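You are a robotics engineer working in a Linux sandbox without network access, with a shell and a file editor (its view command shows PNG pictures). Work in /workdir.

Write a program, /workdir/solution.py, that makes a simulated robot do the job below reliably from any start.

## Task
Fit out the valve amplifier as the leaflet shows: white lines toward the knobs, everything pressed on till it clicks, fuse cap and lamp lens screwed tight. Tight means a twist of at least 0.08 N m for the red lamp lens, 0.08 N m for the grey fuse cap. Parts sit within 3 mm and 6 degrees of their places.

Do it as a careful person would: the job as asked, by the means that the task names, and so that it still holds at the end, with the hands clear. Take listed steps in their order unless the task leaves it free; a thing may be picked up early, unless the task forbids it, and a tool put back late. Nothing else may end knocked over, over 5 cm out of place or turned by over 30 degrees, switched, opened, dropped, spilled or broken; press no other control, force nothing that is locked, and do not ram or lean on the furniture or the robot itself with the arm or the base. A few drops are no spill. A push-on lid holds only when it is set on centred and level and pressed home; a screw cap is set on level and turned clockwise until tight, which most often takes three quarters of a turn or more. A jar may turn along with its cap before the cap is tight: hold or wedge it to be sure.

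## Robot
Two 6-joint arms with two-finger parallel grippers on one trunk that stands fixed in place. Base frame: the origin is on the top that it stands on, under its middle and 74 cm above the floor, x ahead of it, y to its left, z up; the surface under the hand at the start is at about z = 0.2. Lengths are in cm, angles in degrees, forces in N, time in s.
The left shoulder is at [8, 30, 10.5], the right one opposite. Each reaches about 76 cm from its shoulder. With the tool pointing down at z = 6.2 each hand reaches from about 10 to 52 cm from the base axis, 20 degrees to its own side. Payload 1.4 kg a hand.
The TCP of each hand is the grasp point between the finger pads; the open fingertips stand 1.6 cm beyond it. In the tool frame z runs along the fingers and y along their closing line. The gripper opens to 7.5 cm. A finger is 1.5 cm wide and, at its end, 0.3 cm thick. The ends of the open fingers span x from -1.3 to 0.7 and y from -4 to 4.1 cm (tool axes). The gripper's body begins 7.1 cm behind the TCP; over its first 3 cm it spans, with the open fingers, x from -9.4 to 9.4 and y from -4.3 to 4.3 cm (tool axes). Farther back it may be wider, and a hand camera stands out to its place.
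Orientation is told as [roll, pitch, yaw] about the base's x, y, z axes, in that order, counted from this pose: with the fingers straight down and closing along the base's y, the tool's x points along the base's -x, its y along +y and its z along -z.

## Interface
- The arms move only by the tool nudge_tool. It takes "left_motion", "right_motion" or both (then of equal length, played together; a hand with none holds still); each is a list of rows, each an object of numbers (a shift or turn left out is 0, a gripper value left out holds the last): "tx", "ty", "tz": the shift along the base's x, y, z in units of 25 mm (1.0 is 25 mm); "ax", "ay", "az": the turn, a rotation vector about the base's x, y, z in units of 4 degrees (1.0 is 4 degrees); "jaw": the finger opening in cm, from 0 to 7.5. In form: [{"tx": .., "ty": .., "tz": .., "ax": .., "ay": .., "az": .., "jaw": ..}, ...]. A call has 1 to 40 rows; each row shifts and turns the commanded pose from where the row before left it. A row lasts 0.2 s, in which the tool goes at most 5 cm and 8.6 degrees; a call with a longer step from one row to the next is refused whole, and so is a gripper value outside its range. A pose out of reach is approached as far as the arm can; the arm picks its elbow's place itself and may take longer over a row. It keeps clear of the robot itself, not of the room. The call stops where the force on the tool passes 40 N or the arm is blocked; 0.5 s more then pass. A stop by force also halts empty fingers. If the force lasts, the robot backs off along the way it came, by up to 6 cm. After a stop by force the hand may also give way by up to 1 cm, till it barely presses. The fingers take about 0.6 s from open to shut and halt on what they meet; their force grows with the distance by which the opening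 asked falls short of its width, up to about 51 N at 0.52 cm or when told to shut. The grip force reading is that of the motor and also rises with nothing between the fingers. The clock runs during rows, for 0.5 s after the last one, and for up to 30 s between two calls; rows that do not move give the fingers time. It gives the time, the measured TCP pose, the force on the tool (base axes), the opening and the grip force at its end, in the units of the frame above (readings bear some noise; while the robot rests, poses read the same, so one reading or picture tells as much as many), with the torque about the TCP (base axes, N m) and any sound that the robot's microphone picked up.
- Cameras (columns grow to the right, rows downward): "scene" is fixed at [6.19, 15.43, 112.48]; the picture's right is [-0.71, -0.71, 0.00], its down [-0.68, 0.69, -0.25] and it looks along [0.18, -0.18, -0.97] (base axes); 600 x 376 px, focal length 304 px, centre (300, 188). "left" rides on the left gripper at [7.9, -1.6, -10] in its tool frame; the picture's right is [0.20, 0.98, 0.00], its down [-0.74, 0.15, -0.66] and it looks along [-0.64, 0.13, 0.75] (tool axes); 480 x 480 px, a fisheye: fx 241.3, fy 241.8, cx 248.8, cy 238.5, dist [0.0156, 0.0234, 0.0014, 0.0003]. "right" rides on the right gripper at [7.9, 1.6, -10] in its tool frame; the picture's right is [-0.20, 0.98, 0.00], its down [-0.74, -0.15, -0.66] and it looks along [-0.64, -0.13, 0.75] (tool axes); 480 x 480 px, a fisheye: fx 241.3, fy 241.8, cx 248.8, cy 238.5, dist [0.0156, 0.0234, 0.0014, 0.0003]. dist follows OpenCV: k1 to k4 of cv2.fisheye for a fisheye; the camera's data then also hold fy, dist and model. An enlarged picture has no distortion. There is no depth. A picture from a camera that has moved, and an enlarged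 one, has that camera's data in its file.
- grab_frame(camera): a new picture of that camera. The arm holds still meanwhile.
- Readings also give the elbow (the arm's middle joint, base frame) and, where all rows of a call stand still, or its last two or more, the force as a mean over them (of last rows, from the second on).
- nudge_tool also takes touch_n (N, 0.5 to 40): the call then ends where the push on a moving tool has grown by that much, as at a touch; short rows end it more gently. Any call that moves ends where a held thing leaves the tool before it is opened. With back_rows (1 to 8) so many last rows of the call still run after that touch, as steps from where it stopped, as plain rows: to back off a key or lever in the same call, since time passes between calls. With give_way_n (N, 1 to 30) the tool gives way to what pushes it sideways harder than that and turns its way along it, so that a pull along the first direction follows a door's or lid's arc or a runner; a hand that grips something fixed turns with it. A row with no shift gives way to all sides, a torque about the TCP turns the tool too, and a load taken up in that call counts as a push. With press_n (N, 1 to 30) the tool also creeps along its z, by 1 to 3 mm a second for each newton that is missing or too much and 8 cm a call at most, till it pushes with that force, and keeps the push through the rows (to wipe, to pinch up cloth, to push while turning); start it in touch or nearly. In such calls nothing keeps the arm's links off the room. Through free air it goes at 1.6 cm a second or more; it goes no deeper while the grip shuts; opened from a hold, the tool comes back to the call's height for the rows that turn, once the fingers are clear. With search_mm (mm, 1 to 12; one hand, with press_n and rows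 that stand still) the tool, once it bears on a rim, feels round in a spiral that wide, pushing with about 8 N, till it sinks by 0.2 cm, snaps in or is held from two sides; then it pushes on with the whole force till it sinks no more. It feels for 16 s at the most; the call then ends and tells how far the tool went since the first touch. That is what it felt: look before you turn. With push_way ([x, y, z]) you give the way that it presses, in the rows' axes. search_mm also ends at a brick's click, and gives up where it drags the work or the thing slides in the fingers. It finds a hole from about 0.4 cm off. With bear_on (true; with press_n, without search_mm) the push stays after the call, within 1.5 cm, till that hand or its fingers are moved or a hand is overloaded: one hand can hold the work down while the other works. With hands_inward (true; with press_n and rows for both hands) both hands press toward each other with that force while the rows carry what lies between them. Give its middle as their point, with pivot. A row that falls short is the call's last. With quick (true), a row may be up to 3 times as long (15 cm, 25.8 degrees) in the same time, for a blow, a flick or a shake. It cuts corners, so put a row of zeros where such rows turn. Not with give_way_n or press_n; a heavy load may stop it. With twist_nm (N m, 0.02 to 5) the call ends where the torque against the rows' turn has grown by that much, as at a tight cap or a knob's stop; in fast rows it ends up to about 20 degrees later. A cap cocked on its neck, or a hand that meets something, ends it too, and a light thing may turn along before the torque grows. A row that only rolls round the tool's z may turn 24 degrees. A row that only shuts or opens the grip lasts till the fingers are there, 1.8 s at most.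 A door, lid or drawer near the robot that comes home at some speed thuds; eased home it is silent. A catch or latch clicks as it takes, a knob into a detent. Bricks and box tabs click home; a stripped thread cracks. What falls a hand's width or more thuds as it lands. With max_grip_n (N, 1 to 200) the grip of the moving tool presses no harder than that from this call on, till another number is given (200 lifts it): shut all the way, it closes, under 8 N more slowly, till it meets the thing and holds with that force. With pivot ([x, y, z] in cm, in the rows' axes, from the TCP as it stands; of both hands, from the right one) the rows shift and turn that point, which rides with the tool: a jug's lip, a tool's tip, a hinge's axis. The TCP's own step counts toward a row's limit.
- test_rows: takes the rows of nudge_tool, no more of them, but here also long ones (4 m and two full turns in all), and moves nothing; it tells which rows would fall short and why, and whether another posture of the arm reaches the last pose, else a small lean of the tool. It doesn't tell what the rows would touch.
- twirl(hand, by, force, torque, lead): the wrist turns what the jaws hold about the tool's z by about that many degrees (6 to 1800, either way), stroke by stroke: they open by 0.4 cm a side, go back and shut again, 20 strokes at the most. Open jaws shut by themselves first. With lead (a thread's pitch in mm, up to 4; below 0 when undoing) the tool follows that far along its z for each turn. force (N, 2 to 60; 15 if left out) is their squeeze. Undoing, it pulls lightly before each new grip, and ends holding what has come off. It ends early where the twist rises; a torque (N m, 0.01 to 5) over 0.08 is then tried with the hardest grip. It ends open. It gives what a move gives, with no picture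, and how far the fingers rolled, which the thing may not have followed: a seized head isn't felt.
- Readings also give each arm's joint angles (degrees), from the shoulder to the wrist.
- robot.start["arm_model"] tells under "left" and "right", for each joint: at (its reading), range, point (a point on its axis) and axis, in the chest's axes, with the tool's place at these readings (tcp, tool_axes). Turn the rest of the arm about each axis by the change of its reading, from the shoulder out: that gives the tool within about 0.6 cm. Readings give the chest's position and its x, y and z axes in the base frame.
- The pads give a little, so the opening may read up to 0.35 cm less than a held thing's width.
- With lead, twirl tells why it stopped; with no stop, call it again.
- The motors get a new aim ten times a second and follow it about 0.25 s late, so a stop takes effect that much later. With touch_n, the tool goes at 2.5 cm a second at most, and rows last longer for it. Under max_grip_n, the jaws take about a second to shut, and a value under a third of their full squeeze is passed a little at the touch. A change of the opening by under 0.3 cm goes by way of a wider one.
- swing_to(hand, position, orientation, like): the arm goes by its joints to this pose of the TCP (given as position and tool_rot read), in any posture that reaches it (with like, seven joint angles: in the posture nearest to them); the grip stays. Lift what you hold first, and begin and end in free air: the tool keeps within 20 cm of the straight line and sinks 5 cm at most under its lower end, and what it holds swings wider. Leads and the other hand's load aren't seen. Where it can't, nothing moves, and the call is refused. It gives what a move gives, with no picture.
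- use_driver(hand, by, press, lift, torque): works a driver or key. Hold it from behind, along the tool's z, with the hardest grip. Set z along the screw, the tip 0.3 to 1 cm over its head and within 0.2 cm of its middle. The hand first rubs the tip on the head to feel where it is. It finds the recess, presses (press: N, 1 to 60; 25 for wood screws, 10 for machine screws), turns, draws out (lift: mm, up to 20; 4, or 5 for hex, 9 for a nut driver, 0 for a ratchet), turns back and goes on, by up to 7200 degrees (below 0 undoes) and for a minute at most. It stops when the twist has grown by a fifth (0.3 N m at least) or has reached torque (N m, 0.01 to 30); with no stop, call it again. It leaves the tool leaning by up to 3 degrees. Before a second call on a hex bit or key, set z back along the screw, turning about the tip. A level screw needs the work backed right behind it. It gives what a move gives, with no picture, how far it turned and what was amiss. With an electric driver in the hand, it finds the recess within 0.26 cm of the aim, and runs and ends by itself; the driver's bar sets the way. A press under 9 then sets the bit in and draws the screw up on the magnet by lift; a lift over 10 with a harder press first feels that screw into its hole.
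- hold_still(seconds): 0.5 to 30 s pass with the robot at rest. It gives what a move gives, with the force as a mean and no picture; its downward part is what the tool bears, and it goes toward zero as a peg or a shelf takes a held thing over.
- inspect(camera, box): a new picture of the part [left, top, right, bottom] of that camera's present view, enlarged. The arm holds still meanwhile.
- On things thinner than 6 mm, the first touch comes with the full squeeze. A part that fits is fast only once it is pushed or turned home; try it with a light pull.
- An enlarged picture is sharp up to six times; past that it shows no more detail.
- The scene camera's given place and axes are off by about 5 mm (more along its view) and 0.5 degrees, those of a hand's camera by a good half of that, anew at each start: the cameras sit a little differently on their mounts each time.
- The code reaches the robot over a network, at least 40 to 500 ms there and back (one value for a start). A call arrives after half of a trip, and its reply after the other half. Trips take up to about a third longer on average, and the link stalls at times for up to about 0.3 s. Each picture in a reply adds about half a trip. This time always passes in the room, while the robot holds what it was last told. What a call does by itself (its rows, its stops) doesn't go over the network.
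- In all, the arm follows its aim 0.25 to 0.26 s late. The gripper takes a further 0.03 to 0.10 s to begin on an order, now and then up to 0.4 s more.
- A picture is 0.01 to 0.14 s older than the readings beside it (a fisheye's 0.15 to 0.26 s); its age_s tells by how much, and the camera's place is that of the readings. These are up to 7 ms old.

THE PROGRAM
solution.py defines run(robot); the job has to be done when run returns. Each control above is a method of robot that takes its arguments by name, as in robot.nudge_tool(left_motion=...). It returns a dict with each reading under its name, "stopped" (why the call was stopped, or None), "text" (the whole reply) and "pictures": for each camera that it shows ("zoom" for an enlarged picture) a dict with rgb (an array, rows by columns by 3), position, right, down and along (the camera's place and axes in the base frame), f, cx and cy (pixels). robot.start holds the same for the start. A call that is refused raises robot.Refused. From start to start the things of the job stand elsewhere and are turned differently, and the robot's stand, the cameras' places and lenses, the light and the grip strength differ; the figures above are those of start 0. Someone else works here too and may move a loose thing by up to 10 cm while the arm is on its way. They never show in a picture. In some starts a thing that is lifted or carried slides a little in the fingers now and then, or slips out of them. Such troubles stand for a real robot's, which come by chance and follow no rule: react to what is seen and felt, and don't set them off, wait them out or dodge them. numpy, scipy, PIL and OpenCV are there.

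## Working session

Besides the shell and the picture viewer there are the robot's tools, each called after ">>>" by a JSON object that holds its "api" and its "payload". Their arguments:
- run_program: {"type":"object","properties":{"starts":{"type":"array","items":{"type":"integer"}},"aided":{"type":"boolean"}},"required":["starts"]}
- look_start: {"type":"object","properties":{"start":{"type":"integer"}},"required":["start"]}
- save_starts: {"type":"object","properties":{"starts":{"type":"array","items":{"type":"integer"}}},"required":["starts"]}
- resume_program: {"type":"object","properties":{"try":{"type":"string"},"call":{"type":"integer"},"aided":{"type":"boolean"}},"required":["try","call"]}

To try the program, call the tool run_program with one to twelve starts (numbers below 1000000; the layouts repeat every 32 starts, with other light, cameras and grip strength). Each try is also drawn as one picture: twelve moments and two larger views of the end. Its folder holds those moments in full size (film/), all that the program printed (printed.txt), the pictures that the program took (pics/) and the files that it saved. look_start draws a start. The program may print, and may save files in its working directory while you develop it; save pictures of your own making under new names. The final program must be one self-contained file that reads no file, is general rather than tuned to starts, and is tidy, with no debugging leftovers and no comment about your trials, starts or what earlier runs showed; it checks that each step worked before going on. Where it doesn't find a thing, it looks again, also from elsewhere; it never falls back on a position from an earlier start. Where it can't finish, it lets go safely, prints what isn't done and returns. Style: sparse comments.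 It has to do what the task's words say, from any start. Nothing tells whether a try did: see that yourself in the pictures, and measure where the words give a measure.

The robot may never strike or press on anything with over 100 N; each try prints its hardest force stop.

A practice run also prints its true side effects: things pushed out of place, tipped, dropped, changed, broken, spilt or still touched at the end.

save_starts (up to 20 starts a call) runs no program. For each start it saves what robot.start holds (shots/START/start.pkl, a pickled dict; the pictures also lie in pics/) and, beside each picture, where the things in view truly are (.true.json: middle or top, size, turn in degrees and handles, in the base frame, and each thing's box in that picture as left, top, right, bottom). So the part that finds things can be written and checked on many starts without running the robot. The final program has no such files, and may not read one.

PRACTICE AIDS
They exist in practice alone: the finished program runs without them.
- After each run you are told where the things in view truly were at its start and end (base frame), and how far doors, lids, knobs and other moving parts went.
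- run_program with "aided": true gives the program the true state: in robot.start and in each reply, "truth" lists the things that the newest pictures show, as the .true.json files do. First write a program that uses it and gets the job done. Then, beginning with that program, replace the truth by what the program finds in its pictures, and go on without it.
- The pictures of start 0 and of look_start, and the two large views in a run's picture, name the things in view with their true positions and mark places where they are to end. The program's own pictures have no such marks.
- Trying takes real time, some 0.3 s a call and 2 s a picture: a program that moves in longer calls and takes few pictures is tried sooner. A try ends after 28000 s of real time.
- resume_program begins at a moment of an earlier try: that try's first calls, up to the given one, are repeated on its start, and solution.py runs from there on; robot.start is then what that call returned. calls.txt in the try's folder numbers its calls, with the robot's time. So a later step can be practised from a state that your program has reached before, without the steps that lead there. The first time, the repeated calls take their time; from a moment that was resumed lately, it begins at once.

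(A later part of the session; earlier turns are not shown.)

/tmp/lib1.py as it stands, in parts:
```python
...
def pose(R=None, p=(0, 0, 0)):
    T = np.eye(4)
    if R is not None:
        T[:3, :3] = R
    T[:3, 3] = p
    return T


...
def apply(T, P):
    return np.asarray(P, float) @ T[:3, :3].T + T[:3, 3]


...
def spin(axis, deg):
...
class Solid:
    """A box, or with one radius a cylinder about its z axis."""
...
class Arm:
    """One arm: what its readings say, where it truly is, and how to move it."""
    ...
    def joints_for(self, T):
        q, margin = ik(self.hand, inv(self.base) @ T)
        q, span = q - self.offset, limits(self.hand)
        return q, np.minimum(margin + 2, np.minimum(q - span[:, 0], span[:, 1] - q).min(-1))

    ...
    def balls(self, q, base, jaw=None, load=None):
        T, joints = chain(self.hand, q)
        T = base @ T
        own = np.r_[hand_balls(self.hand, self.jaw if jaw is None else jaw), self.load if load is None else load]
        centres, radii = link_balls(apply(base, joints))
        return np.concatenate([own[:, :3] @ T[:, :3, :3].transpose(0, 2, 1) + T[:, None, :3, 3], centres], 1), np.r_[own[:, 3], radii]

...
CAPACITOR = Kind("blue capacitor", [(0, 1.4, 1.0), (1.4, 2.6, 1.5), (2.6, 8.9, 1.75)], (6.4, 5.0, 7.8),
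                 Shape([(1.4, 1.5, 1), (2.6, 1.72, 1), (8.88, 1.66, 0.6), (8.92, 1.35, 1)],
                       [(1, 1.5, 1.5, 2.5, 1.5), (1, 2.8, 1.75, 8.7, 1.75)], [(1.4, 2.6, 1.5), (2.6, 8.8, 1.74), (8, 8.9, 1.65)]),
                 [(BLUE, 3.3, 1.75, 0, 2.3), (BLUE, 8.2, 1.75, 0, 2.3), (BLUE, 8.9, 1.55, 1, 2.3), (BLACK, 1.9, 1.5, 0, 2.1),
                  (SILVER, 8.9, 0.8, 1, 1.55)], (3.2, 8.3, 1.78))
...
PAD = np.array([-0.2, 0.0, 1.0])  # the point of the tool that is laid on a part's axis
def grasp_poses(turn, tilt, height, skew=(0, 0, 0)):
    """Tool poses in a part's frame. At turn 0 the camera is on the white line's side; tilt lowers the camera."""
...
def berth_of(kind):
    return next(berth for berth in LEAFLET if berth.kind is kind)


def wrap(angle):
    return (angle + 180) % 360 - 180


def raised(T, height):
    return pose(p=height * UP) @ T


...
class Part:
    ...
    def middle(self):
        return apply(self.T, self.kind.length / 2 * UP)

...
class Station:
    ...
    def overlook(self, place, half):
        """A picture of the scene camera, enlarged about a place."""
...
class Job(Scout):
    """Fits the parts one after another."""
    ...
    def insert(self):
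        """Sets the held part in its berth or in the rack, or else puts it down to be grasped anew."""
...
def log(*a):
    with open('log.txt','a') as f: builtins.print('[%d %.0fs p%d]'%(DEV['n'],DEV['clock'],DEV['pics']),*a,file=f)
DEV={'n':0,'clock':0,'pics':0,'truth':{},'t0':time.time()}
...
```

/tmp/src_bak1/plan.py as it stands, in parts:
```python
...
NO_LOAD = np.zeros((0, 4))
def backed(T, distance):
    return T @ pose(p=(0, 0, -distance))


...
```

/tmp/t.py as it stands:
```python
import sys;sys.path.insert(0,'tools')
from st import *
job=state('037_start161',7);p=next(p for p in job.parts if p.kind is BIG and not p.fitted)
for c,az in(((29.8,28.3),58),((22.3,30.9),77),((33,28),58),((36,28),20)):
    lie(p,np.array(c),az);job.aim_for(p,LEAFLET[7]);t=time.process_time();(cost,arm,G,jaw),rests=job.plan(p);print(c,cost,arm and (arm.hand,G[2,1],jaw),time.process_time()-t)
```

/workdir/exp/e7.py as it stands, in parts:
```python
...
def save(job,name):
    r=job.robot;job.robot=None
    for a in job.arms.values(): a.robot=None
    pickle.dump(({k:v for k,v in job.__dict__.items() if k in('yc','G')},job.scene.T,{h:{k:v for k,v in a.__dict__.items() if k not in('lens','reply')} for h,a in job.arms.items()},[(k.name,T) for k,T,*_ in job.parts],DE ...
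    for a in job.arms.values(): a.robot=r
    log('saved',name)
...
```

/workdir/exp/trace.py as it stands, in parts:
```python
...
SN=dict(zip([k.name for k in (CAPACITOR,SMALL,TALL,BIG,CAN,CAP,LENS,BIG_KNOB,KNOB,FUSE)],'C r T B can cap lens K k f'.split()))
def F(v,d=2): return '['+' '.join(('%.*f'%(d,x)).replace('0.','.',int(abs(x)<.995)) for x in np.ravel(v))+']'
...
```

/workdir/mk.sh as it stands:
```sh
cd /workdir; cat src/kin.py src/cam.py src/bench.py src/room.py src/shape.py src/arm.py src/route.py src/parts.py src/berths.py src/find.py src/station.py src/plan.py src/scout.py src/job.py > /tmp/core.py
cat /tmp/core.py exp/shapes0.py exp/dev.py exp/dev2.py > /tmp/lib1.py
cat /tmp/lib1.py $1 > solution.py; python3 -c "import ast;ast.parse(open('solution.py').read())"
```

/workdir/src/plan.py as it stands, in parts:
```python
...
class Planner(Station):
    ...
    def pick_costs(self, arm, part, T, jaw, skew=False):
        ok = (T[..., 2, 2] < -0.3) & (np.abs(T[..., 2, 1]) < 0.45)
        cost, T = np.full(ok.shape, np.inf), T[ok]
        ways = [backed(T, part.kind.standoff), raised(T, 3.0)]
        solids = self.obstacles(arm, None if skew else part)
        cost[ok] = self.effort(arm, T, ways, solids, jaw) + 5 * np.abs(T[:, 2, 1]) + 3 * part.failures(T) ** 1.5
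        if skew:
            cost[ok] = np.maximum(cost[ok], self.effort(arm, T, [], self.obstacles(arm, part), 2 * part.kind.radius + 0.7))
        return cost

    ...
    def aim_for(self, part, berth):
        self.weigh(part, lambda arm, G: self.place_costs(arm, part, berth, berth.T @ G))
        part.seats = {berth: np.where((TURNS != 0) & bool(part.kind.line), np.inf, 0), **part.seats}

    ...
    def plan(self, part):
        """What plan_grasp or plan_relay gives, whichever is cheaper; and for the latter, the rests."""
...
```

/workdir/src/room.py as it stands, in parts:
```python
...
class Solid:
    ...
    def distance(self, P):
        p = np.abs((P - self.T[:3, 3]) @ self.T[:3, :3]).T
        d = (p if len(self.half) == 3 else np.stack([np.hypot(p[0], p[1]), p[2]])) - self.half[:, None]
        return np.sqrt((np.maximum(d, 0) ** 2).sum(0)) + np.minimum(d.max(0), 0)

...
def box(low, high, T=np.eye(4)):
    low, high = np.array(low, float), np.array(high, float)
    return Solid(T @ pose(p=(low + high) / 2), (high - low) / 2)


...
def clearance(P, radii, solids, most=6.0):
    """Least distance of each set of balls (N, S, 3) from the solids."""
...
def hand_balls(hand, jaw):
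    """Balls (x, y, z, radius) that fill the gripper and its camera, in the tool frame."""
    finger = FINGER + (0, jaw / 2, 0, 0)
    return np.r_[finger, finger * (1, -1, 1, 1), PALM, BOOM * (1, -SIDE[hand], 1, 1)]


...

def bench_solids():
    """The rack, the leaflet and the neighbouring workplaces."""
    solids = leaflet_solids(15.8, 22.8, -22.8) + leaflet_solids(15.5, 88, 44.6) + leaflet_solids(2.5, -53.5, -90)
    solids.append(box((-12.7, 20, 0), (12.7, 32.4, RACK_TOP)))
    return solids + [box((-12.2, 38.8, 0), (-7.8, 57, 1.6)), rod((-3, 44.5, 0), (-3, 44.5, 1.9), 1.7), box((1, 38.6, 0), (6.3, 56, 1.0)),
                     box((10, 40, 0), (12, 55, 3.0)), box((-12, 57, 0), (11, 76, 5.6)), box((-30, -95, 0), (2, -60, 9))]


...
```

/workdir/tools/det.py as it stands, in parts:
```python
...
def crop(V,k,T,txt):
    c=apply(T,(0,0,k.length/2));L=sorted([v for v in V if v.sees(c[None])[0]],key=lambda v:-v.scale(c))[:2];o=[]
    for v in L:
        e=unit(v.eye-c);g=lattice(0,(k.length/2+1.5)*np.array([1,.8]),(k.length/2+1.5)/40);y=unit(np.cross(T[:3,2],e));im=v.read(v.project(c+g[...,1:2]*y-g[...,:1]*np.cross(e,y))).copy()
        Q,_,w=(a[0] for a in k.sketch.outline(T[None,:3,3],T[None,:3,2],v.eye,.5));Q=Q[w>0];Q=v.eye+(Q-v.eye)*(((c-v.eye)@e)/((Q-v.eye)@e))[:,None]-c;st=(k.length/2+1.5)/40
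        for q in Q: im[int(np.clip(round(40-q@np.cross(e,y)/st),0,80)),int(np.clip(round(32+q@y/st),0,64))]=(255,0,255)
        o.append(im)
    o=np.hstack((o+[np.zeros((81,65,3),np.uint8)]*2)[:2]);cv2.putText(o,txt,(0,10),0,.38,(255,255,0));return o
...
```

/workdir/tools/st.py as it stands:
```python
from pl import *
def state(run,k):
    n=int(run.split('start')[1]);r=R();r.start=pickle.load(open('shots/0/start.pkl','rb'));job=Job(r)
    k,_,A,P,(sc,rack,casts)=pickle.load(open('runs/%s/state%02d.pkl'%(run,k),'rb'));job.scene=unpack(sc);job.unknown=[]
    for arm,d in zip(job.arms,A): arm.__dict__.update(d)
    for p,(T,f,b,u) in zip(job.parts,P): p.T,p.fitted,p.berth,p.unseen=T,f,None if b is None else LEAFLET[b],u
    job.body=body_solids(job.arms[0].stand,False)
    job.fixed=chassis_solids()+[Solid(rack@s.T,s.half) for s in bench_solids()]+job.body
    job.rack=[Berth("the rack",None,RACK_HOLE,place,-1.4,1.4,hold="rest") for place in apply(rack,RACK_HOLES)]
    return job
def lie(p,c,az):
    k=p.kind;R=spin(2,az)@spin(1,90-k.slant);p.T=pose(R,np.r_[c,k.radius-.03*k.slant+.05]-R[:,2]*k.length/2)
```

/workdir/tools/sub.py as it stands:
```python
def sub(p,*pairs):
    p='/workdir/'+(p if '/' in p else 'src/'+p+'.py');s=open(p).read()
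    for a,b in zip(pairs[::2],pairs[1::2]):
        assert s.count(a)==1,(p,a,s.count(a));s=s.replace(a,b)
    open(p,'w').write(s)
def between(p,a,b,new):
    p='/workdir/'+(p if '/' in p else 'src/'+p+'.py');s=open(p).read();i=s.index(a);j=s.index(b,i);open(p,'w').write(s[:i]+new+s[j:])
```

```bash
cd /workdir; for r in runs/040_*; do echo "$r: $(grep -E 'SNAG|FAILED|CRASH|END|press False' $r/log.txt | sed 's/@.* \([a-z_]*\):[0-9]*$/@\1/; s/^\[\([0-9]*\)[^]]*\] */\1 /; s/press False.*/pF/' | cut -c1-80 | tr '\n' ';' | cut -c1-600)"; done; grep -A12 "study C\[11" runs/040_start209/log.txt | cut -c1-170 | head -30; ls runs/040_start209/film
```

```text
runs/040_start182: 594 SNAG the tall black valve is not where it was @pick;1098 END [] cpu99 real2306;
runs/040_start184: 834 END [] cpu60 real1903;
runs/040_start185: 164 SNAG a part has slipped from the right hand @follow;1185 END [] cpu104 real2679;
runs/040_start186: 600 pF;1018 END [] cpu93 real2639;
runs/040_start187: 974 END [] cpu76 real2398;
runs/040_start188: 626 SNAG the left arm would come too near the robot's body @vet;1080 END [] cpu90 real2651;
runs/040_start189: 826 pF;902 END [] cpu77 real2318;
runs/040_start190: 946 SNAG the right arm would come too near the robot's body @vet;978 END [] cpu82 real2082;
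runs/040_start192: 1012 END [] cpu77 real2146;
runs/040_start197: 596 SNAG a part has slipped from the left hand @follow;688 pF;1161 END [] cpu95 real2756;
runs/040_start209: 590 pF;1011 END [] cpu80 real2220;
runs/040_start227: 342 SNAG the right arm was stopped on its way @travel;351 SNAG the left arm would come too near the robot's body @vet;355 SNAG the right arm would come too near the robot's body @vet;702 SNAG the right arm was stopped on its way @travel;710 SNAG the right arm would come too near the robot's body @vet;1014 END [] cpu79 real2080;
[219 351s p83]  study C[11.5 38.2 1.9]L-55
[223 356s p85]     study 2 [-.08 .02 .06][-.4 -.3 .4] proof 0.25 (56/43) sh [-.00 -.01 .02] [.05 .26 -.16] 
[223 356s p85]     line False -67.0 unseen 244 
[223 356s p85]  pick C[11.4 38.2 2.0]L-54 left turn160 tilt130 h4.9 jaw+2.4 cost 28.1 RELAY
[227 364s p86]     pick 1 [.04 .03 -.07][-.7 -.5 -.6] proof 0.23 (61/21) sh [-.02 .22 -.28] 
[232 370s p86]   grip 3.37 True
[238 381s p87]     measure 1 [-.13 .04 .62][9.0 -.1 1.2] 0.39 sh [-.03 .10 -.15] 
[238 381s p87]     measure 1 [-.22 .11 .46][7.6 -.1 3.1] 0.43 sh [.01 .03 -.03] 
[238 381s p87]     measure 1 [-.13 -.70 .26][3.4 .0 1.5] 0.48 sh [.01 -.30 -.04] 
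[238 381s p87]     measure 1 [-.09 -1.27 .13][1.2 .0 .7] 0.51 sh [.00 -.56 -.01] 
[238 381s p87]     measure 1 [-.24 .07 .47][7.2 -.1 3.4] 0.57 sh [.02 .05 -.07] 
[238 381s p87]     line False 0.0 unseen 244 
[242 383s p88]     measure 1 [-.03 .03 .05][1.4 -.0 .7] 0.62 sh [.03 .02 -.07] 
00_0s.png
01_29s.png
02_84s.png
03_138s.png
04_257s.png
05_377s.png
06_584s.png
07_802s.png
08_1001s.png
09_1177s.png
10_1451s.png
11_1684s.png
```

```bash
cd /workdir; grep STEP runs/040_start209/log.txt | head -3; cat > /tmp/x.py <<'E'

RESUME='/workdir/runs/040_start209/state01.pkl';STEPS=[1]
_pick=Job.pick
def pick(self,part,arm,G,jaw):
    f=Arm.follow;ims=[]
    def follow(a,*x,**kw):
        r=f(a,*x,**kw)
        if a is arm:
            v=self.overlook(np.array([11,42,2.]),8)
            log('   after',sys._getframe(1).f_code.co_name,F(apply(arm.tool,PAD)),arm.gap,[(t['name'][:6],t['centre'],t.get('tilt'),t['yaw']) for t in DEV.get('last') or [] if 'bezel' in t['name'] or 'capac' in t['name']])
        return r
    Arm.follow=follow
    _pick(self,part,arm,G,jaw)
    Arm.follow=f
    raise SystemExit
Job.pick=pick
E
cat exp/trace.py /tmp/x.py > /tmp/t.py; sh mk.sh /tmp/t.py
```

```text
[185 306s p76] STEP 0 C cpu29 real448
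[219 351s p83] STEP 1 C cpu34 real512
[323 510s p102] STEP 2 r cpu44 real736
```

>>> {"api": "resume_program", "payload": {"try": "040_start209", "call": 219, "aided": true}}

```text
start 209: the program ran to its end; ended at 372 s after 19 calls; force stops 0; side effects: amp can1 is still touched; picture: runs/041_start209/film.png
truly, at the start (base frame, cm): white cartridge fuse middle [25.4, 15.5, 1.8], turned 90.0 degrees; blue can capacitor middle [46.6, 30.6, 1.9], turned 35.0 degrees; blue can capacitor middle [16.6, 20.5, 4.5], turned 63.0 degrees; small red valve middle [31.8, 30.5, 4.1], turned 120.0 degrees; small red valve middle [14.2, -5.4, 3.9], turned -78.0 degrees; screening can middle [22.4, -43.3, 4.4], turned 85.0 degrees; screening can middle [51.4, -34.5, 4.4], turned 91.0 degrees; big brown valve middle [44.7, 22.0, 6.4], turned -80.0 degrees; big brown valve middle [12.9, 9.3, 2.0], turned 48.0 degrees; tall black valve middle [44.6, 15.5, 5.6], turned -106.0 degrees; grey fuse cap middle [49.6, -41.7, 1.3], turned 110.0 degrees; red lamp lens middle [19.2, -34.7, 1.0], turned -36.0 degrees; big cream knob middle [30.0, -36.6, 1.2], turned -109.0 degrees; small black knob middle [32.3, -29.0, 1.2], turned -71.0 degrees; small black knob middle [15.4, -13.2, 1.0], turned 122.0 degrees; clamp bridge middle [38.9, 38.3, 0.6], turned -99.0 degrees
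truly, at the end (base frame, cm): white cartridge fuse middle [25.4, 15.5, 1.8], turned 90.0 degrees; blue can capacitor middle [45.5, 30.2, 4.0], turned 30.0 degrees; blue can capacitor middle [42.8, -4.5, 10.8], turned -90.0 degrees; small red valve middle [31.8, 30.5, 4.1], turned 120.0 degrees; small red valve middle [14.2, -5.4, 3.9], turned -78.0 degrees; screening can middle [22.4, -43.3, 4.4], turned 85.0 degrees; screening can middle [51.4, -34.5, 4.4], turned 91.0 degrees; big brown valve middle [44.7, 22.0, 6.4], turned -80.0 degrees; big brown valve middle [12.9, 9.3, 2.0], turned 48.0 degrees; tall black valve middle [44.6, 15.5, 5.6], turned -106.0 degrees; grey fuse cap middle [49.6, -41.7, 1.3], turned 110.0 degrees; red lamp lens middle [19.2, -34.7, 1.0], turned -36.0 degrees; big cream knob middle [30.0, -36.6, 1.2], turned -109.0 degrees; small black knob middle [32.3, -29.0, 1.2], turned -71.0 degrees; small black knob middle [15.4, -13.2, 1.0], turned 122.0 degrees; front bezel middle [46.5, 40.1, 1.6], turned -84.0 degrees
```

```bash
cd /workdir; cut -c1-200 runs/041_start209/log.txt | tail -12; rm -f /tmp/a.png; python3 - <<'E'
from PIL import Image
import glob
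fs=sorted(glob.glob('runs/041_start209/pics/*zoom.png'))[-6:]
out=Image.new('RGB',(1500,950))
for i,f in enumerate(fs): out.paste(Image.open(f).convert('RGB').resize((500,313)),(500*(i%3),315*(i//3)))
for i,f in enumerate(['04_257s','05_377s','06_584s']):
    im=Image.open('runs/040_start209/film/%s.png'%f).convert('RGB');out.paste(im.crop((110,260,330,400)).resize((500,318),Image.LANCZOS),(500*i,630))
out.save('/tmp/a.png')
E
```

```text
[220 0s p1]  study C[11.5 38.2 1.9]L-55
[224 357s p3]     study 2 [-.01 -.01 -.00][-.4 -.3 .2] proof 0.22 (54/39) sh [.00 -.00 .02] [-.09 .05 -.24]  ERR[-.1 .1 .1] tilt90/90
[224 357s p3]     line False -67.0 unseen 244 tilt90/90
[224 357s p3]  pick C[11.5 38.2 2.0]L-54 left turn160 tilt130 h4.9 jaw+2.4 cost 28.2 RELAY
[227 364s p4]    after travel [8.74 40.14 5.16] 5.89 [('blue c', [46.6, 30.6, 1.9], 90, 35.0), ('blue c', [42.8, -4.5, 10.8], 0, -90.0), ('front ', [46.4, 40.0, 1.6], 0, -84.0)]
[229 365s p5]    after wait [9.33 40.04 5.39] 5.89 [('blue c', [46.6, 30.6, 1.9], 90, 35.0), ('blue c', [42.8, -4.5, 10.8], 0, -90.0), ('front ', [46.4, 40.0, 1.6], 0, -84.0)]
[230 365s p6]     pick 1 [.03 .02 -.07][-.7 -.5 -.5] proof 0.21 (59/20) sh [-.07 .25 -.21]  ERR[-.1 .1 .1] tilt89/90
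[232 368s p7]    after glide [11.16 37.92 1.83] 5.89 [('blue c', [46.6, 30.6, 1.9], 90, 35.0), ('blue c', [42.8, -4.5, 10.8], 0, -90.0), ('front ', [46.5, 40.0, 1.6], 0, -84.0)]
[234 369s p8]    after pulse [11.35 37.96 1.84] 5.89 [('blue c', [46.6, 30.6, 1.9], 90, 35.0), ('blue c', [42.8, -4.5, 10.8], 0, -90.0), ('front ', [46.5, 40.0, 1.6], 0, -84.0)]
[236 370s p9]    after wait [11.36 37.96 1.84] 3.38 [('blue c', [46.4, 30.4, 1.9], 90, 36.0), ('blue c', [42.8, -4.5, 10.8], 0, -90.0), ('front ', [46.5, 40.1, 1.6], 0, -84.0)]
[236 370s p9]   grip 3.38 True
[238 372s p10]    after lift [10.54 37.77 3.99] 3.38 [('blue c', [45.5, 30.2, 4.0], 91, 30.0), ('blue c', [42.8, -4.5, 10.8], 0, -90.0), ('front ', [46.5, 40.1, 1.6], 0, -84.0)]
```

View /tmp/a.png

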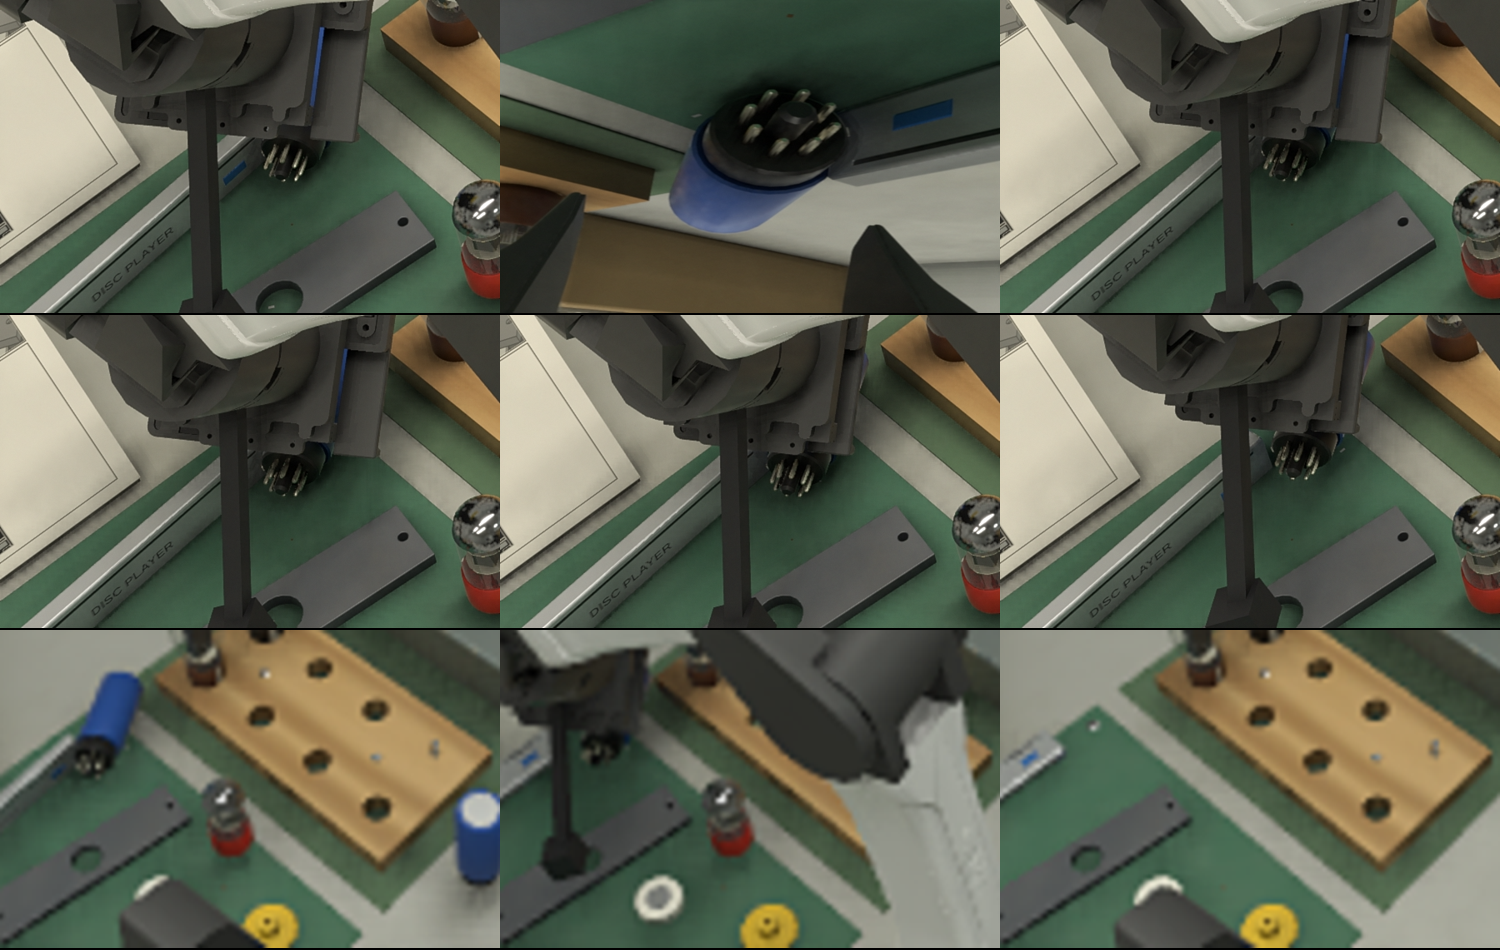

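```bash
cd /workdir; cat > tools/pc.py <<'E'
import sys,glob,time;sys.path[:0]=['tools','/tmp']
from st import *
seen=set()
for f in sorted(glob.glob('runs/0[34]*/state00.pkl'))[::-1]:
    run=f.split('/')[1];L=int(run.split('start')[1])%32
    if L in seen or int(run[:3])<34: continue
    seen.add(L);job=state(run,0);o=[]
    for p in job.parts:
        if p.T is not None and not p.upright and p.middle[1]>33 and 4<p.middle[0]<20:
            t=time.time();job.aim_for(p,berth_of(p.kind));(c,arm,G,jaw),r=job.plan(p)
            room=np.nan
            if arm:
                T=np.array([backed(p.T@G,s) for s in np.linspace(0,p.kind.standoff,12)])
                P,rad=arm.balls(arm.joints_for(T)[0]+arm.offset,arm.base,jaw=jaw,load=NO_LOAD)
                room=clearance(P,rad,[s for s in job.fixed if abs(s.half[1]-7.5)<.4 and s.high[2]<4]).min()
            o.append('%s%s %.1f%s bez%.1f %.1fs'%(SN[p.kind],p.middle[:2].round(0),c,'R' if r else '',room,time.time()-t))
    if o: print(L,*o,sep=' | ')
E
sh mk.sh exp/trace.py; OMP_NUM_THREADS=1 python3 tools/pc.py > /tmp/before.txt
python3 - <<'E'
import sys;sys.path.insert(0,'tools')
from sub import sub
sub('src/plan.py','''ways = [backed(T, part.kind.standoff), raised(T, 3.0)]''','''ways = [backed(T, share * part.kind.standoff) for share in (0.25, 0.55, 1)] + [raised(T, 3.0)]''')
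sub('src/room.py','box((10, 40, 0), (12, 55, 3.0))','box((10, 40, 0), (12.8, 55, 3.4))')
E
sh mk.sh exp/trace.py; OMP_NUM_THREADS=1 python3 tools/pc.py > /tmp/after.txt; paste -d'\n' /tmp/before.txt /tmp/after.txt
```

```text
17 | C[11. 38.] 30.0R bez1.4 2.1s
17 | C[11. 38.] 30.5R bez0.5 2.5s
5 | B[ 9. 44.] 31.4R bez0.6 1.1s | B[16. 35.] 15.0 bez1.7 0.5s
5 | B[ 9. 44.] 33.7R bez0.3 2.1s | B[16. 35.] 15.0 bez0.8 0.5s
0 | B[ 4. 37.] 14.0R bez2.2 0.8s
0 | B[ 4. 37.] 14.0R bez1.9 1.2s
28 | B[ 8. 35.] 22.2R bez0.4 0.7s
28 | B[ 8. 35.] 22.6R bez0.2 1.0s
26 | B[19. 34.] 22.7 bez4.6 0.8s | B[16. 38.] 39.3R bez0.4 1.5s
26 | B[19. 34.] 22.7 bez3.9 1.0s | B[16. 38.] 41.2R bez0.0 2.3s
25 | T[20. 37.] 23.7R bez4.3 1.3s
25 | T[20. 37.] 23.7R bez3.9 1.6s
22 | B[16. 38.] 16.4R bez0.6 0.9s
22 | B[16. 38.] 18.0R bez0.4 1.1s
18 | B[ 6. 37.] 23.1R bez1.2 1.0s | T[18. 35.] 25.0R bez3.6 2.6s
18 | B[ 6. 37.] 23.1R bez1.1 1.3s | T[18. 35.] 25.0R bez2.8 3.3s
15 | B[ 7. 37.] 14.8 bez6.0 0.7s
15 | B[ 7. 37.] 14.8 bez6.0 0.6s
14 | B[11. 35.] 28.9R bez0.7 2.0s
14 | B[11. 35.] 29.1R bez0.6 2.4s
13 | r[ 8. 37.] 21.3R bez3.8 1.8s | B[15. 37.] 13.7R bez4.6 1.0s
13 | r[ 8. 37.] 21.3R bez3.7 2.0s | B[15. 37.] 13.7R bez3.8 1.2s
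12 | r[ 8. 38.] 20.8R bez2.2 1.5s
12 | r[ 8. 38.] 20.9R bez1.3 1.7s
1 | C[11. 35.] 10.7 bez6.0 1.2s
1 | C[11. 35.] 10.7 bez6.0 1.1s
11 | B[ 9. 35.] 23.2R bez0.3 0.9s
11 | B[ 9. 35.] 24.5R bez0.1 1.0s
8 | B[ 8. 37.] 22.0R bez1.4 0.8s
8 | B[ 8. 37.] 22.0R bez1.1 0.8s
7 | B[ 7. 37.] 13.1 bez3.7 0.3s
7 | B[ 7. 37.] 13.1 bez3.6 0.3s
6 | T[ 9. 36.] 18.7R bez0.8 1.9s
6 | T[ 9. 36.] 18.7R bez0.6 1.8s
2 | B[15. 35.] 15.6R bez2.7 0.8s
2 | B[15. 35.] 15.6R bez1.9 0.9s
```

```bash
cd /workdir; grep -h "] rack" runs/040*/log.txt | cut -c1-60 | tr '\n' ' '; cat > /tmp/c.py <<'E'
import sys;sys.path[:0]=['tools','/tmp']
from st import *
np.set_printoptions(precision=2,suppress=True,linewidth=200)
job=state('040_start209',1)
p=[p for p in job.parts if p.kind is CAPACITOR and not p.fitted][0]
true=Solid(pose(spin(2,6),(11.4,47.5,1.6)),(.5,7,1.4));true2=Solid(pose(spin(2,-6),(11.4,47.5,1.6)),(.5,7,1.4))
mod=[s for s in job.fixed if abs(s.half[1]-7.5)<.4 and s.high[2]<4];print(mod[0].low,mod[0].high)
job.aim_for(p,berth_of(p.kind));(c,arm,G1,jaw),r=job.plan(p)
def gtxt(G): return 'turn%.0f tilt%.0f h%.1f'%(wrap(math.degrees(math.atan2(-G[0,1],G[1,1]))-180),math.degrees(math.atan2(-G[2,0],-G[2,2])),apply(G,PAD)[2])
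for G,jaw in ((grasp_poses(160,130,np.array(4.9)),5.9),(G1,jaw)):
    T=np.array([backed(p.T@G,s) for s in np.linspace(0,p.kind.standoff,12)])
    P,rad=arm.balls(arm.joints_for(T)[0]+arm.offset,arm.base,jaw=jaw,load=NO_LOAD)
    print(gtxt(G),jaw)
    for s in (mod[0],true,true2): print(clearance(P,rad,[s]))
E
OMP_NUM_THREADS=1 python3 /tmp/c.py
```

```text
[7 10s p3] rack [-.01 .17 .00][.0 .0 -.5] [7 10s p3] rack [-.22 .09 .00][.0 .0 -1.0] [7 10s p3] rack [-.19 .01 .00][.0 .0 -.5] [7 12s p3] rack [-.15 .11 .00][.0 .0 -1.0] [7 13s p3] rack [-.03 .05 .00][.0 .0 .0] [7 11s p3] rack [-.06 .06 .00][.0 .0 .0] [7 13s p3] rack [-.16 -.08 .00][.0 .0 .0] [7 10s p3] rack [-.16 .11 .00][.0 .0 -1.0] [7 10s p3] rack [-.21 .04 .00][.0 .0 -.5] [7 12s p3] rack [-.02 -.11 .00][.0 .0 .5] [7 11s p3] rack [.07 -.14 .00][.0 .0 1.5] [7 10s p3] rack [.06 .07 .00][.0 .0 -.5] [ 9.23 40.37  0.  ] [12.42 55.43  3.4 ]
turn160 tilt130 h4.9 5.9
[1.84 1.81 1.85 1.9  1.96 2.03 2.1  2.18 2.27 2.42 2.64 2.91]
[2.18 2.19 2.22 2.26 2.36 2.53 2.77 3.06 3.38 3.73 4.11 4.5 ]
[2.38 2.36 2.33 2.32 2.34 2.43 2.54 2.64 2.8  3.01 3.28 3.58]
turn90 tilt130 h4.9 5.9
[0.73 0.65 0.63 0.63 0.57 0.54 0.56 0.51 0.64 0.9  1.22 1.57]
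[0.64 0.65 0.6  0.59 0.54 0.56 0.53 0.68 0.95 1.27 1.62 1.97]
[1.85 1.85 1.79 1.8  1.75 1.73 1.69 1.69 1.7  1.79 1.95 2.18]
```

```bash
cd /workdir; python3 - <<'E'
import sys;sys.path.insert(0,'tools')
from sub import sub
sub('src/room.py','box((10, 40, 0), (12.8, 55, 3.4))','PANEL')
sub('src/room.py','''def bench_solids():''','''PANEL = box((10, 40, 0), (12.3, 55, 3.0))  # stands on edge at the next workplace and tips easily


def bench_solids():''')
sub('src/plan.py','''for share in (0.25, 0.55, 1)]''','''for share in (0.4, 1)]''')
sub('src/plan.py','''        if skew:
            cost[ok] = np''','''        if PANEL.distance(T[:, :3, 3]).min(initial=99) < 12:
            hand = hand_balls(arm.hand, jaw)
            P = np.concatenate([hand[:, :3] @ each[:, :3, :3].transpose(0, 2, 1) + each[:, None, :3, 3] for each in [T] + ways], 1)
            cost[ok] += 2.5 * (2 - clearance(P, np.tile(hand[:, 3], 4), [PANEL], 2.0)) ** 2
        if skew:
            cost[ok] = np''')
E
sed -i 's/\[s for s in job.fixed if abs(s.half\[1\]-7.5)<.4 and s.high\[2\]<4\]/[PANEL]/' tools/pc.py
sh mk.sh exp/trace.py; OMP_NUM_THREADS=1 python3 /tmp/c.py | tail -4;  OMP_NUM_THREADS=1 python3 tools/pc.py; grep -B3 -A2 "was stopped" runs/040_start227/log.txt | cut -c1-330
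```

```text
turn80 tilt120 h6.9 5.9
[2.76 2.77 2.71 2.71 2.67 2.66 2.61 2.61 2.6  2.66 2.8  2.99]
[2.12 2.15 2.07 2.08 2.05 2.04 1.99 2.   1.99 2.08 2.25 2.49]
[3.49 3.5  3.44 3.43 3.41 3.38 3.34 3.34 3.32 3.35 3.43 3.55]
17 | C[11. 38.] 32.2R bez2.6 5.4s
5 | B[ 9. 44.] 38.3R bez0.7 4.0s | B[16. 35.] 15.0 bez2.0 0.5s
0 | B[ 4. 37.] 14.0R bez2.2 1.2s
28 | B[ 8. 35.] 28.4R bez0.9 1.9s
26 | B[19. 34.] 22.7 bez4.7 1.0s | B[16. 38.] 34.3R bez1.0 4.9s
25 | T[20. 37.] 23.7R bez4.3 1.5s
22 | B[16. 38.] 19.6R bez1.7 1.1s
18 | B[ 6. 37.] 24.4R bez1.4 1.2s | T[18. 35.] 25.0R bez3.2 3.4s
15 | B[ 7. 37.] 14.8 bez6.0 0.5s
14 | B[11. 35.] 26.8R bez1.7 5.0s
13 | r[ 8. 37.] 21.3R bez3.9 2.0s | B[15. 37.] 13.7R bez4.3 1.1s
12 | r[ 8. 38.] 20.8R bez2.3 1.6s
1 | C[11. 35.] 10.7 bez6.0 1.1s
11 | B[ 9. 35.] 30.5R bez0.8 2.4s
8 | B[ 8. 37.] 22.4R bez2.1 0.9s
7 | B[ 7. 37.] 13.1 bez3.8 0.3s
6 | T[ 9. 36.] 23.4R bez1.1 1.9s
2 | B[15. 35.] 15.6R bez2.5 1.0s
[339 501s p83]     study 1 [.02 .07 .00][.1 .1 .0] proof 0.43 (82/18) sh [.00 .00 .00] 
[339 501s p83]  pick can[-21.9 -25.4 4.4] right turn110 tilt10 h7.2 jaw+2.4 cost 20.0 RELAY
[342 507s p83]   TEXT nudge_tool None ["right hand out of reach, approached as far as the arm can: row 8 (row 8: the arm would meet the robot's body; short by 0.4 cm and 1.0 degrees)"]
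[342 507s p83]  SNAG the right arm was stopped on its way @ persist:2397 <lambda>:2633 fit:2406 fetch:2310 pick:2041 reach:1618 go:1453 travel:852
[342 507s p83]  study can[-21.9 -25.4 4.4]
[345 510s p84]     study 1 [-.00 -.00 .00][-.0 .0 .0] proof 0.42 (82/18) sh [.00 .00 .00] 
--
[699 1045s p143]     study 2 [.01 .12 -.02][-.5 -.2 -.0] proof 0.09 (52/48) sh [.02 .02 .00] [-.29 -.28 -.21] 
[699 1045s p143]  pick lens[-20.2 -15.4 1.0] right turn140 tilt-10 h1.4 jaw+1.3 cost 9.9
[702 1056s p143]   TEXT nudge_tool stopped in row 12 (right hand): the arm was blocked (arm near the robot's body); the commanded pose is now the measured one ["stopped in row 12 (right hand): the arm was blocked (arm near the robot's body); the commanded pose is now the measured one"]
[702 1056s p143]  SNAG the right arm was stopped on its way @ persist:2397 <lambda>:2633 fit:2406 fetch:2310 pick:2041 reach:1618 go:1453 travel:852
[702 1056s p143]  study lens[-20.2 -15.4 1.0]
[705 1060s p144]     study 1 [.02 .03 -.00][.3 -.3 .0] proof -0.13 (44/12) sh [.00 .00 -.00] 
```

```bash
cd /workdir; cat src/kin.py src/cam.py src/route.py; sed -n '1,/^class Part/p' src/berths.py
```

```text
import copy
import math
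import re
import numpy as np
import cv2
from scipy.linalg import block_diag
from scipy.optimize import least_squares
from scipy.spatial.transform import Rotation

UP = np.array([0.0, 0.0, 1.0])
TOOL_DOWN = np.diag([-1.0, 1.0, -1.0])
SIDE = {"left": 1.0, "right": -1.0}
UPPER, FORE, WRIST, ELBOW_KINK = 26.39, 25.23, 7.39, 13.78
HAND = np.array([4.40, 0.0, 16.63])
SHOULDER_X, SHOULDER_Y, SHOULDER_Z, SHOULDER_OUT = 6.0, 30.0, 10.5, 2.0


def unit(v):
    v = np.asarray(v, float)
    return v / (np.linalg.norm(v, axis=-1, keepdims=True) + 1e-12)


def rot(v):
    """Rotation matrix of a rotation vector in degrees."""
    return Rotation.from_rotvec(np.radians(v)).as_matrix()


def rotvec(R):
    return np.degrees(Rotation.from_matrix(R).as_rotvec())


def pose(R=None, p=(0, 0, 0)):
    T = np.eye(4)
    if R is not None:
        T[:3, :3] = R
    T[:3, 3] = p
    return T


def inv(T):
    return pose(T[:3, :3].T, -T[:3, :3].T @ T[:3, 3])


def apply(T, P):
    return np.asarray(P, float) @ T[:3, :3].T + T[:3, 3]


def limits(hand):
    turn = (-173, 148) if hand == "left" else (-148, 173)
    return np.array([turn, (-88, 118), (2, 175), (-88, 88), (-88, 88), (-118, 118)], float)


def from_reading(hand, j):
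    s = SIDE[hand]
    return np.array([-s * j[0], j[1], j[3], j[4], s * (j[5] - 90), s * j[6]])


def to_reading(hand, q):
    s = SIDE[hand]
    return [float(v) for v in (-s * q[0], q[1], 0, q[2], q[3], 90 + s * q[4], s * q[5])]


def spin(axis, deg):
    a = np.radians(deg)
    c, s = np.cos(a), np.sin(a)
    R = np.zeros(np.shape(a) + (3, 3))
    i, j = (axis + 1) % 3, (axis + 2) % 3
    R[..., axis, axis] = 1
    R[..., i, i] = R[..., j, j] = c
    R[..., j, i], R[..., i, j] = s, -s
    return R


def chain(hand, q):
    """Tool pose and the shoulder, elbow, wrist and hand joints for joint angles (..., 6)."""
    q = np.asarray(q, float)
    A = spin(2, q[..., 0])
    shoulder = np.array([SHOULDER_X, SIDE[hand] * SHOULDER_Y, SHOULDER_Z]) + SHOULDER_OUT * A[..., 0]
    elbow = shoulder + UPPER * (A @ spin(1, q[..., 1]))[..., 2]
    wrist = elbow + FORE * (A @ spin(1, q[..., 1] + q[..., 2] - ELBOW_KINK))[..., 2]
    B = A @ spin(1, q[..., 1] + q[..., 2] + q[..., 3] - 180)
    knuckle = wrist - WRIST * B[..., 2]
    R = B @ spin(0, q[..., 4]) @ spin(2, q[..., 5]) @ TOOL_DOWN
    T = np.zeros(q.shape[:-1] + (4, 4))
    T[..., :3, :3], T[..., :3, 3], T[..., 3, 3] = R, knuckle + R @ HAND, 1
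    return T, np.stack([shoulder, elbow, wrist, knuckle], -2)


def fk(hand, q):
    return chain(hand, q)[0]


def ik(hand, T):
    """Joint angles for tool poses (..., 4, 4) and the margin to the nearest joint limit."""
    R, p = T[..., :3, :3], T[..., :3, 3]
    k = p - R @ HAND - np.array([SHOULDER_X, SIDE[hand] * SHOULDER_Y, SHOULDER_Z])
    a = np.degrees(np.arctan2(k[..., 1], k[..., 0]))
    M = spin(2, -a) @ R @ TOOL_DOWN
    side = np.degrees(np.arcsin(np.clip(-M[..., 1, 2], -1, 1)))
    pitch = np.arctan2(M[..., 0, 2], M[..., 2, 2])
    roll = np.degrees(np.arctan2(M[..., 1, 0], M[..., 1, 1]))
    r = np.hypot(k[..., 0], k[..., 1]) - SHOULDER_OUT + WRIST * np.sin(pitch)
    z = k[..., 2] + WRIST * np.cos(pitch)
    c = (r * r + z * z - UPPER ** 2 - FORE ** 2) / (2 * UPPER * FORE)
    bend = np.arccos(np.clip(c, -1, 1))
    q1 = np.degrees(np.arctan2(r, z) - np.arctan2(FORE * np.sin(bend), UPPER + FORE * np.cos(bend)))
    q2 = np.degrees(bend) + ELBOW_KINK
    q = np.stack([a, q1, q2, np.degrees(pitch) + 180 - q1 - q2, side, roll], -1)
    lim = limits(hand)
    margin = np.minimum(q - lim[:, 0], lim[:, 1] - q).min(-1)
    margin = np.minimum(margin, np.where(c < 1, np.degrees(bend) - 15, -15 - 100 * (c - 1)))
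    return q, margin


def jacobian(hand, q, point=(0, 0, 0)):
    """Shift (cm) of a tool point and turn (degrees) per degree of each joint."""
    T = fk(hand, q + np.r_[np.eye(6), -np.eye(6)] * 0.05)
    p = T[:, :3, :3] @ np.asarray(point, float) + T[:, :3, 3]
    return np.r_[(p[:6] - p[6:]).T, rotvec(T[:6, :3, :3] @ T[6:, :3, :3].transpose(0, 2, 1)).T] * 10


class View:
    """A picture with its lens and the pose of its camera."""

    def __init__(self, pic, T=None):
        self.rgb = pic["rgb"]
        self.f = np.array([pic["f"], pic.get("fy", pic["f"])], float)
        self.c = np.array([pic["cx"], pic["cy"]], float) - 0.5
        self.dist = np.array(pic["dist"], float) if pic.get("model") == "fisheye" else None
        u, _, vt = np.linalg.svd(np.c_[pic["right"], pic["down"], pic["along"]])
        self.told = pose(u @ vt, pic["position"])
        self.T = self.told if T is None else T
        self.screens, self.doubt, self.cast = [], 0.3, np.zeros(3, np.float32)

    @property
    def eye(self):
        return self.T[:3, 3]

    def bend(self, th):
        return th * (1 + np.polyval(np.r_[self.dist[::-1], 0], th * th))

    def project(self, P, T=None):
        T = (self.T if T is None else T).astype(P.dtype)
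        p = (P - T[:3, 3]) @ T[:3, :3]
        if self.dist is None:
            return self.c.astype(P.dtype) + p[..., :2] * (float(self.f[0]) / np.maximum(p[..., 2:], 1e-3))
        r = np.hypot(p[..., :1], p[..., 1:2]) + 1e-9
        return self.c + self.f * p[..., :2] * self.bend(np.arctan2(r, p[..., 2:])) / r

    def ray(self, uv):
        m = (np.asarray(uv, float) - self.c) / self.f
        if self.dist is None:
            d = unit(np.concatenate([m, np.ones_like(m[..., :1])], -1))
        else:
            r = np.linalg.norm(m, axis=-1, keepdims=True) + 1e-9
            grid = np.linspace(0, 1.7, 400)
            th = np.interp(r, self.bend(grid), grid)
            d = np.concatenate([m / r * np.sin(th), np.cos(th)], -1)
        return d @ self.T[:3, :3].T

    def inside(self, uv, edge=1):
        h, w = self.rgb.shape[:2]
        ok = (uv[..., 0] >= edge) & (uv[..., 0] <= w - 1 - edge) & (uv[..., 1] >= edge) & (uv[..., 1] <= h - 1 - edge)
        if self.dist is not None:
            ok &= np.linalg.norm((uv - self.c) / self.f, axis=-1) < 1.08
        return ok

    def read(self, uv, image=None):
        image = self.rgb if image is None else image
        flat = np.clip(uv, -1e4, 1e4).reshape(-1, 2).astype(np.float32)
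        n = len(flat)
        grid = np.resize(flat, (max(1, -(-n // 512)), 512, 2))
        out = cv2.remap(image, grid, None, cv2.INTER_LINEAR, borderMode=cv2.BORDER_REPLICATE)
        return out.reshape((-1,) + image.shape[2:])[:n].reshape(uv.shape[:-1] + image.shape[2:])

    def scale(self, place):
        """Pixels to a centimetre at a place."""
        far = np.linalg.norm(place - self.eye, axis=-1)
        return self.f[0] / (far if self.dist is not None else np.maximum((place - self.eye) @ self.T[:3, 2], 0.6 * far))

    def patch(self, place, half, scale):
        """A small picture about a place, as if the camera had been turned to it."""
        view, size = copy.copy(self), round(half * scale)
        view.T, view.dist = pose(frame(place - self.eye), self.eye), None
        view.f, view.c = np.full(2, scale * np.linalg.norm(place - self.eye)), np.full(2, float(size))
        pixels = np.stack(np.meshgrid(*[np.arange(2.0 * size + 1)] * 2), -1)
        view.rgb = self.tones(self.project(self.eye + view.ray(pixels)), 0.4 * self.scale(place) / scale) - 12
        return view

    def tones(self, uv, blur):
        """Colours at pixels, blurred by so many pixels and with their black lifted."""
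        blur, size = max(blur, 0.7), np.array(self.rgb.shape[1::-1])
        low = np.clip(uv.reshape(-1, 2).min(0) - 3 * blur - 1, 0, size - 2).astype(int)
        high = np.clip(uv.reshape(-1, 2).max(0) + 3 * blur + 3, low + 2, size).astype(int)
        patch = self.rgb[low[1]:high[1], low[0]:high[0]].astype(np.float32)
        return self.read(uv - low, cv2.GaussianBlur(patch, (0, 0), blur)) + 12

    def sees(self, P):
        """Which points lie in the picture with none of the known solids before them."""
        flat = P.reshape(-1, 3)
        ok = self.inside(self.project(flat), 3)
        ok[ok] = in_sight(flat[ok], self.eye, self.screens)
        return ok.reshape(P.shape[:-1])


def nudged(T, x):
    """T shifted by x[:3] (cm) and turned about its own origin by x[3:] (degrees), in world axes."""
    return pose(rot(x[3:6]) @ T[:3, :3], T[:3, 3] + x[:3])


RAISED = np.array([0.0, -15.0, 80.0, 65.0, 0.0, 0.0])


class NoWay(Snag):
    """No clear path was found."""


class Tree:
    """Postures that are known to be joined to one end of a route."""

    def __init__(self, root):
        self.nodes, self.parents = root[None], np.array([-1])

    def grow(self, vias, clear):
        first = apart(vias[:, None], self.nodes).argmin(1)
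        at = self.nodes[first]
        q = at[:, None] + np.arange(1, 7)[:, None] * ((vias - at) * 1.3 / np.maximum(apart(at, vias), 7.8)[:, None])[:, None]
        steps = clear(q.reshape(-1, 6)).reshape(-1, 6).cumprod(1).sum(1)
        went = np.flatnonzero(steps)
        self.nodes, self.parents = np.r_[self.nodes, q[went, steps[went] - 1]], np.r_[self.parents, first[went]]
        return np.arange(len(self.nodes) - len(went), len(self.nodes))

    def back(self, node):
        return [] if node < 0 else [self.nodes[node]] + self.back(self.parents[node])


def route(start, goal, room_at, rng):
    """A joint path that keeps clear of everything; room_at gives the clearance of postures."""
    ends, care = np.array([start, goal]), 1.0
    tight = room_at(ends) - 0.25

    def clear(q):
        return room_at(q) >= np.minimum((tight + 0.12 * care * apart(q[:, None], ends)).min(1), 1 + 2 * care)

    def free(a, b):
        q = np.linspace(a, b, int(apart(a, b) / 1.3) + 2)[1:-1]
        return clear(q[2::4]).all() and clear(q[::4]).all() and clear(q[1::2]).all()

    def shortened(path):
        for k in range(len(path) - 1, 1, -1):
            if free(path[0], path[k]):
                return [path[0]] + shortened(path[k:])
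        return path if len(path) < 3 else [path[0]] + shortened(path[1:])

    def lifted(q, share):
        return q + (RAISED - q) * share * np.array([0, 1, 1, 1, 0.7, 0])

    if free(start, goal):
        return [start, goal]
    for share in (0.25, 0.5, 0.75, 1.0):
        path = [start, lifted(start, share), lifted(goal, share), goal]
        if all(free(path[k], path[k + 1]) for k in (1, 0, 2)):
            return shortened(path)
    trees = Tree(start), Tree(goal)
    for turn in range(240):
        care = min(1.0, 1.25 - turn / 200)
        tree, other = trees[turn % 2], trees[1 - turn % 2]
        vias = np.r_[lifted(start + (goal - start) * rng.uniform(-0.1, 1.1, (14, 6)), rng.uniform(0, 1, (14, 1))),
                     rng.choice(tree.nodes, 16)] + rng.normal(0, 14, (30, 6))
        new = tree.grow(np.clip(vias, (-140, -50, 28, -85, -85, -115), (140, 110, 170, 85, 85, 115)), clear)
        gaps = apart(tree.nodes[new, None], other.nodes)
        for k in rng.permutation(len(new))[:3]:
            if free(tree.nodes[new[k]], other.nodes[gaps[k].argmin()]):
                path = tree.back(new[k])[::-1] + other.back(gaps[k].argmin())
                return shortened(path[::-1] if turn % 2 else path)
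    raise NoWay("no clear way for the arm")


class Berth:
    """Where a part belongs: a mark to aim by, its foot's rise over that when home, and how far above home it meets rims."""

    def __init__(self, name, kind, mark, place, rise, *rims, hold="click"):
        self.name, self.kind, self.mark, self.place, self.rims, self.entry, self.hold = name, kind, mark, place, rims, rims[0], hold
        self.T = pose(spin(2, 180), place + rise * UP)


PIN_HOLE = Shape([(0, 0.16, 0.6)], [], [(-2, -1, 0.01)])
RACK_HOLE = Shape([(0, 1.08, 1)], [], [(-2, -1, 0.01)])
SOCKET = Cluster([(Shape([(-1.5, 1.65, 0.4), (-0.12, 1.65, 0.7), (0, 1.53, 0.7), (0, 0.43, 1)], [(0.7, -1.5, 1.65, -0.12, 1.65)],
                         [(-1.5, -0.12, 1.65), (-0.2, 0, 1.53)]), np.zeros(3))]
                 + [(PIN_HOLE, 0.875 * spin(2, 22.5 + 45 * k)[:, 0]) for k in range(8)])
SHAFT = Shape([(0.2, 0.3, 1), (1.33, 0.3, 1), (1.5, 0.13, 1)], [(1, 0.2, 0.3, 1.33, 0.3)], [(0, 1.33, 0.3)])
LAMP = Shape([(0, 0.75, 1), (0.92, 0.75, 1), (1.08, 0.6, 1), (1.08, 0.4, 1)], [(1, 0, 0.75, 0.92, 0.75)],
             [(0, 0.92, 0.75), (0.9, 1.08, 0.6), (1, 1.35, 0.4)])
HOLDER = Shape([(0, 0.73, 1), (2.1, 0.73, 1), (2.2, 0.65, 0.4), (2.2, 0.45, 0.4), (2.1, 0.35, 1)], [(1, 0, 0.73, 2.1, 0.73)],
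               [(0, 2.1, 0.73)])
LEAFLET = ([Berth("rear socket %d" % (k + 1), CAPACITOR, SOCKET, SOCKETS[5 + k], -1.37, 1.37) for k in (0, 1)]
           + [Berth("socket %d" % (k + 1), SMALL, SOCKET, SOCKETS[k], -1.37, 1.37) for k in (0, 1)]
           + [Berth("socket %d" % (k + 1), CAN, SMALL.shape, SOCKETS[k] - 1.37 * UP, -0.1, 7.9, 1.47) for k in (0, 1)]
           + [Berth("socket %d" % (k + 1), kind, SOCKET, SOCKETS[k], -1.37, 1.37) for k, kind in ((2, BIG), (3, BIG), (4, TALL))]
           + [Berth("the fuse holder", FUSE, HOLDER, FRONT[4], 0.05, 2.15, hold="rest"),
              Berth("the lamp", LENS, LAMP, FRONT[3], 0.37, 1.1, 0.6, hold="screw"),
              Berth("the fuse holder", CAP, HOLDER, FRONT[4], 1.68, 1.57, 0.52, hold="screw")]
           + [Berth("the %s shaft" % name, kind, SHAFT, FRONT[k], 0.35, 1.15)
              for k, (name, kind) in enumerate((("volume", BIG_KNOB), ("bass", KNOB), ("treble", KNOB)))])


def berth_of(kind):
    return next(berth for berth in LEAFLET if berth.kind is kind)


def wrap(angle):
    return (angle + 180) % 360 - 180


def raised(T, height):
    return pose(p=height * UP) @ T


def heading(T):
    """How far a part is turned from facing the knobs."""
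    return math.degrees(math.atan2(-T[1, 0], -T[0, 0]))


def backed(T, distance):
    return T @ pose(p=(0, 0, -distance))


class Part:
```

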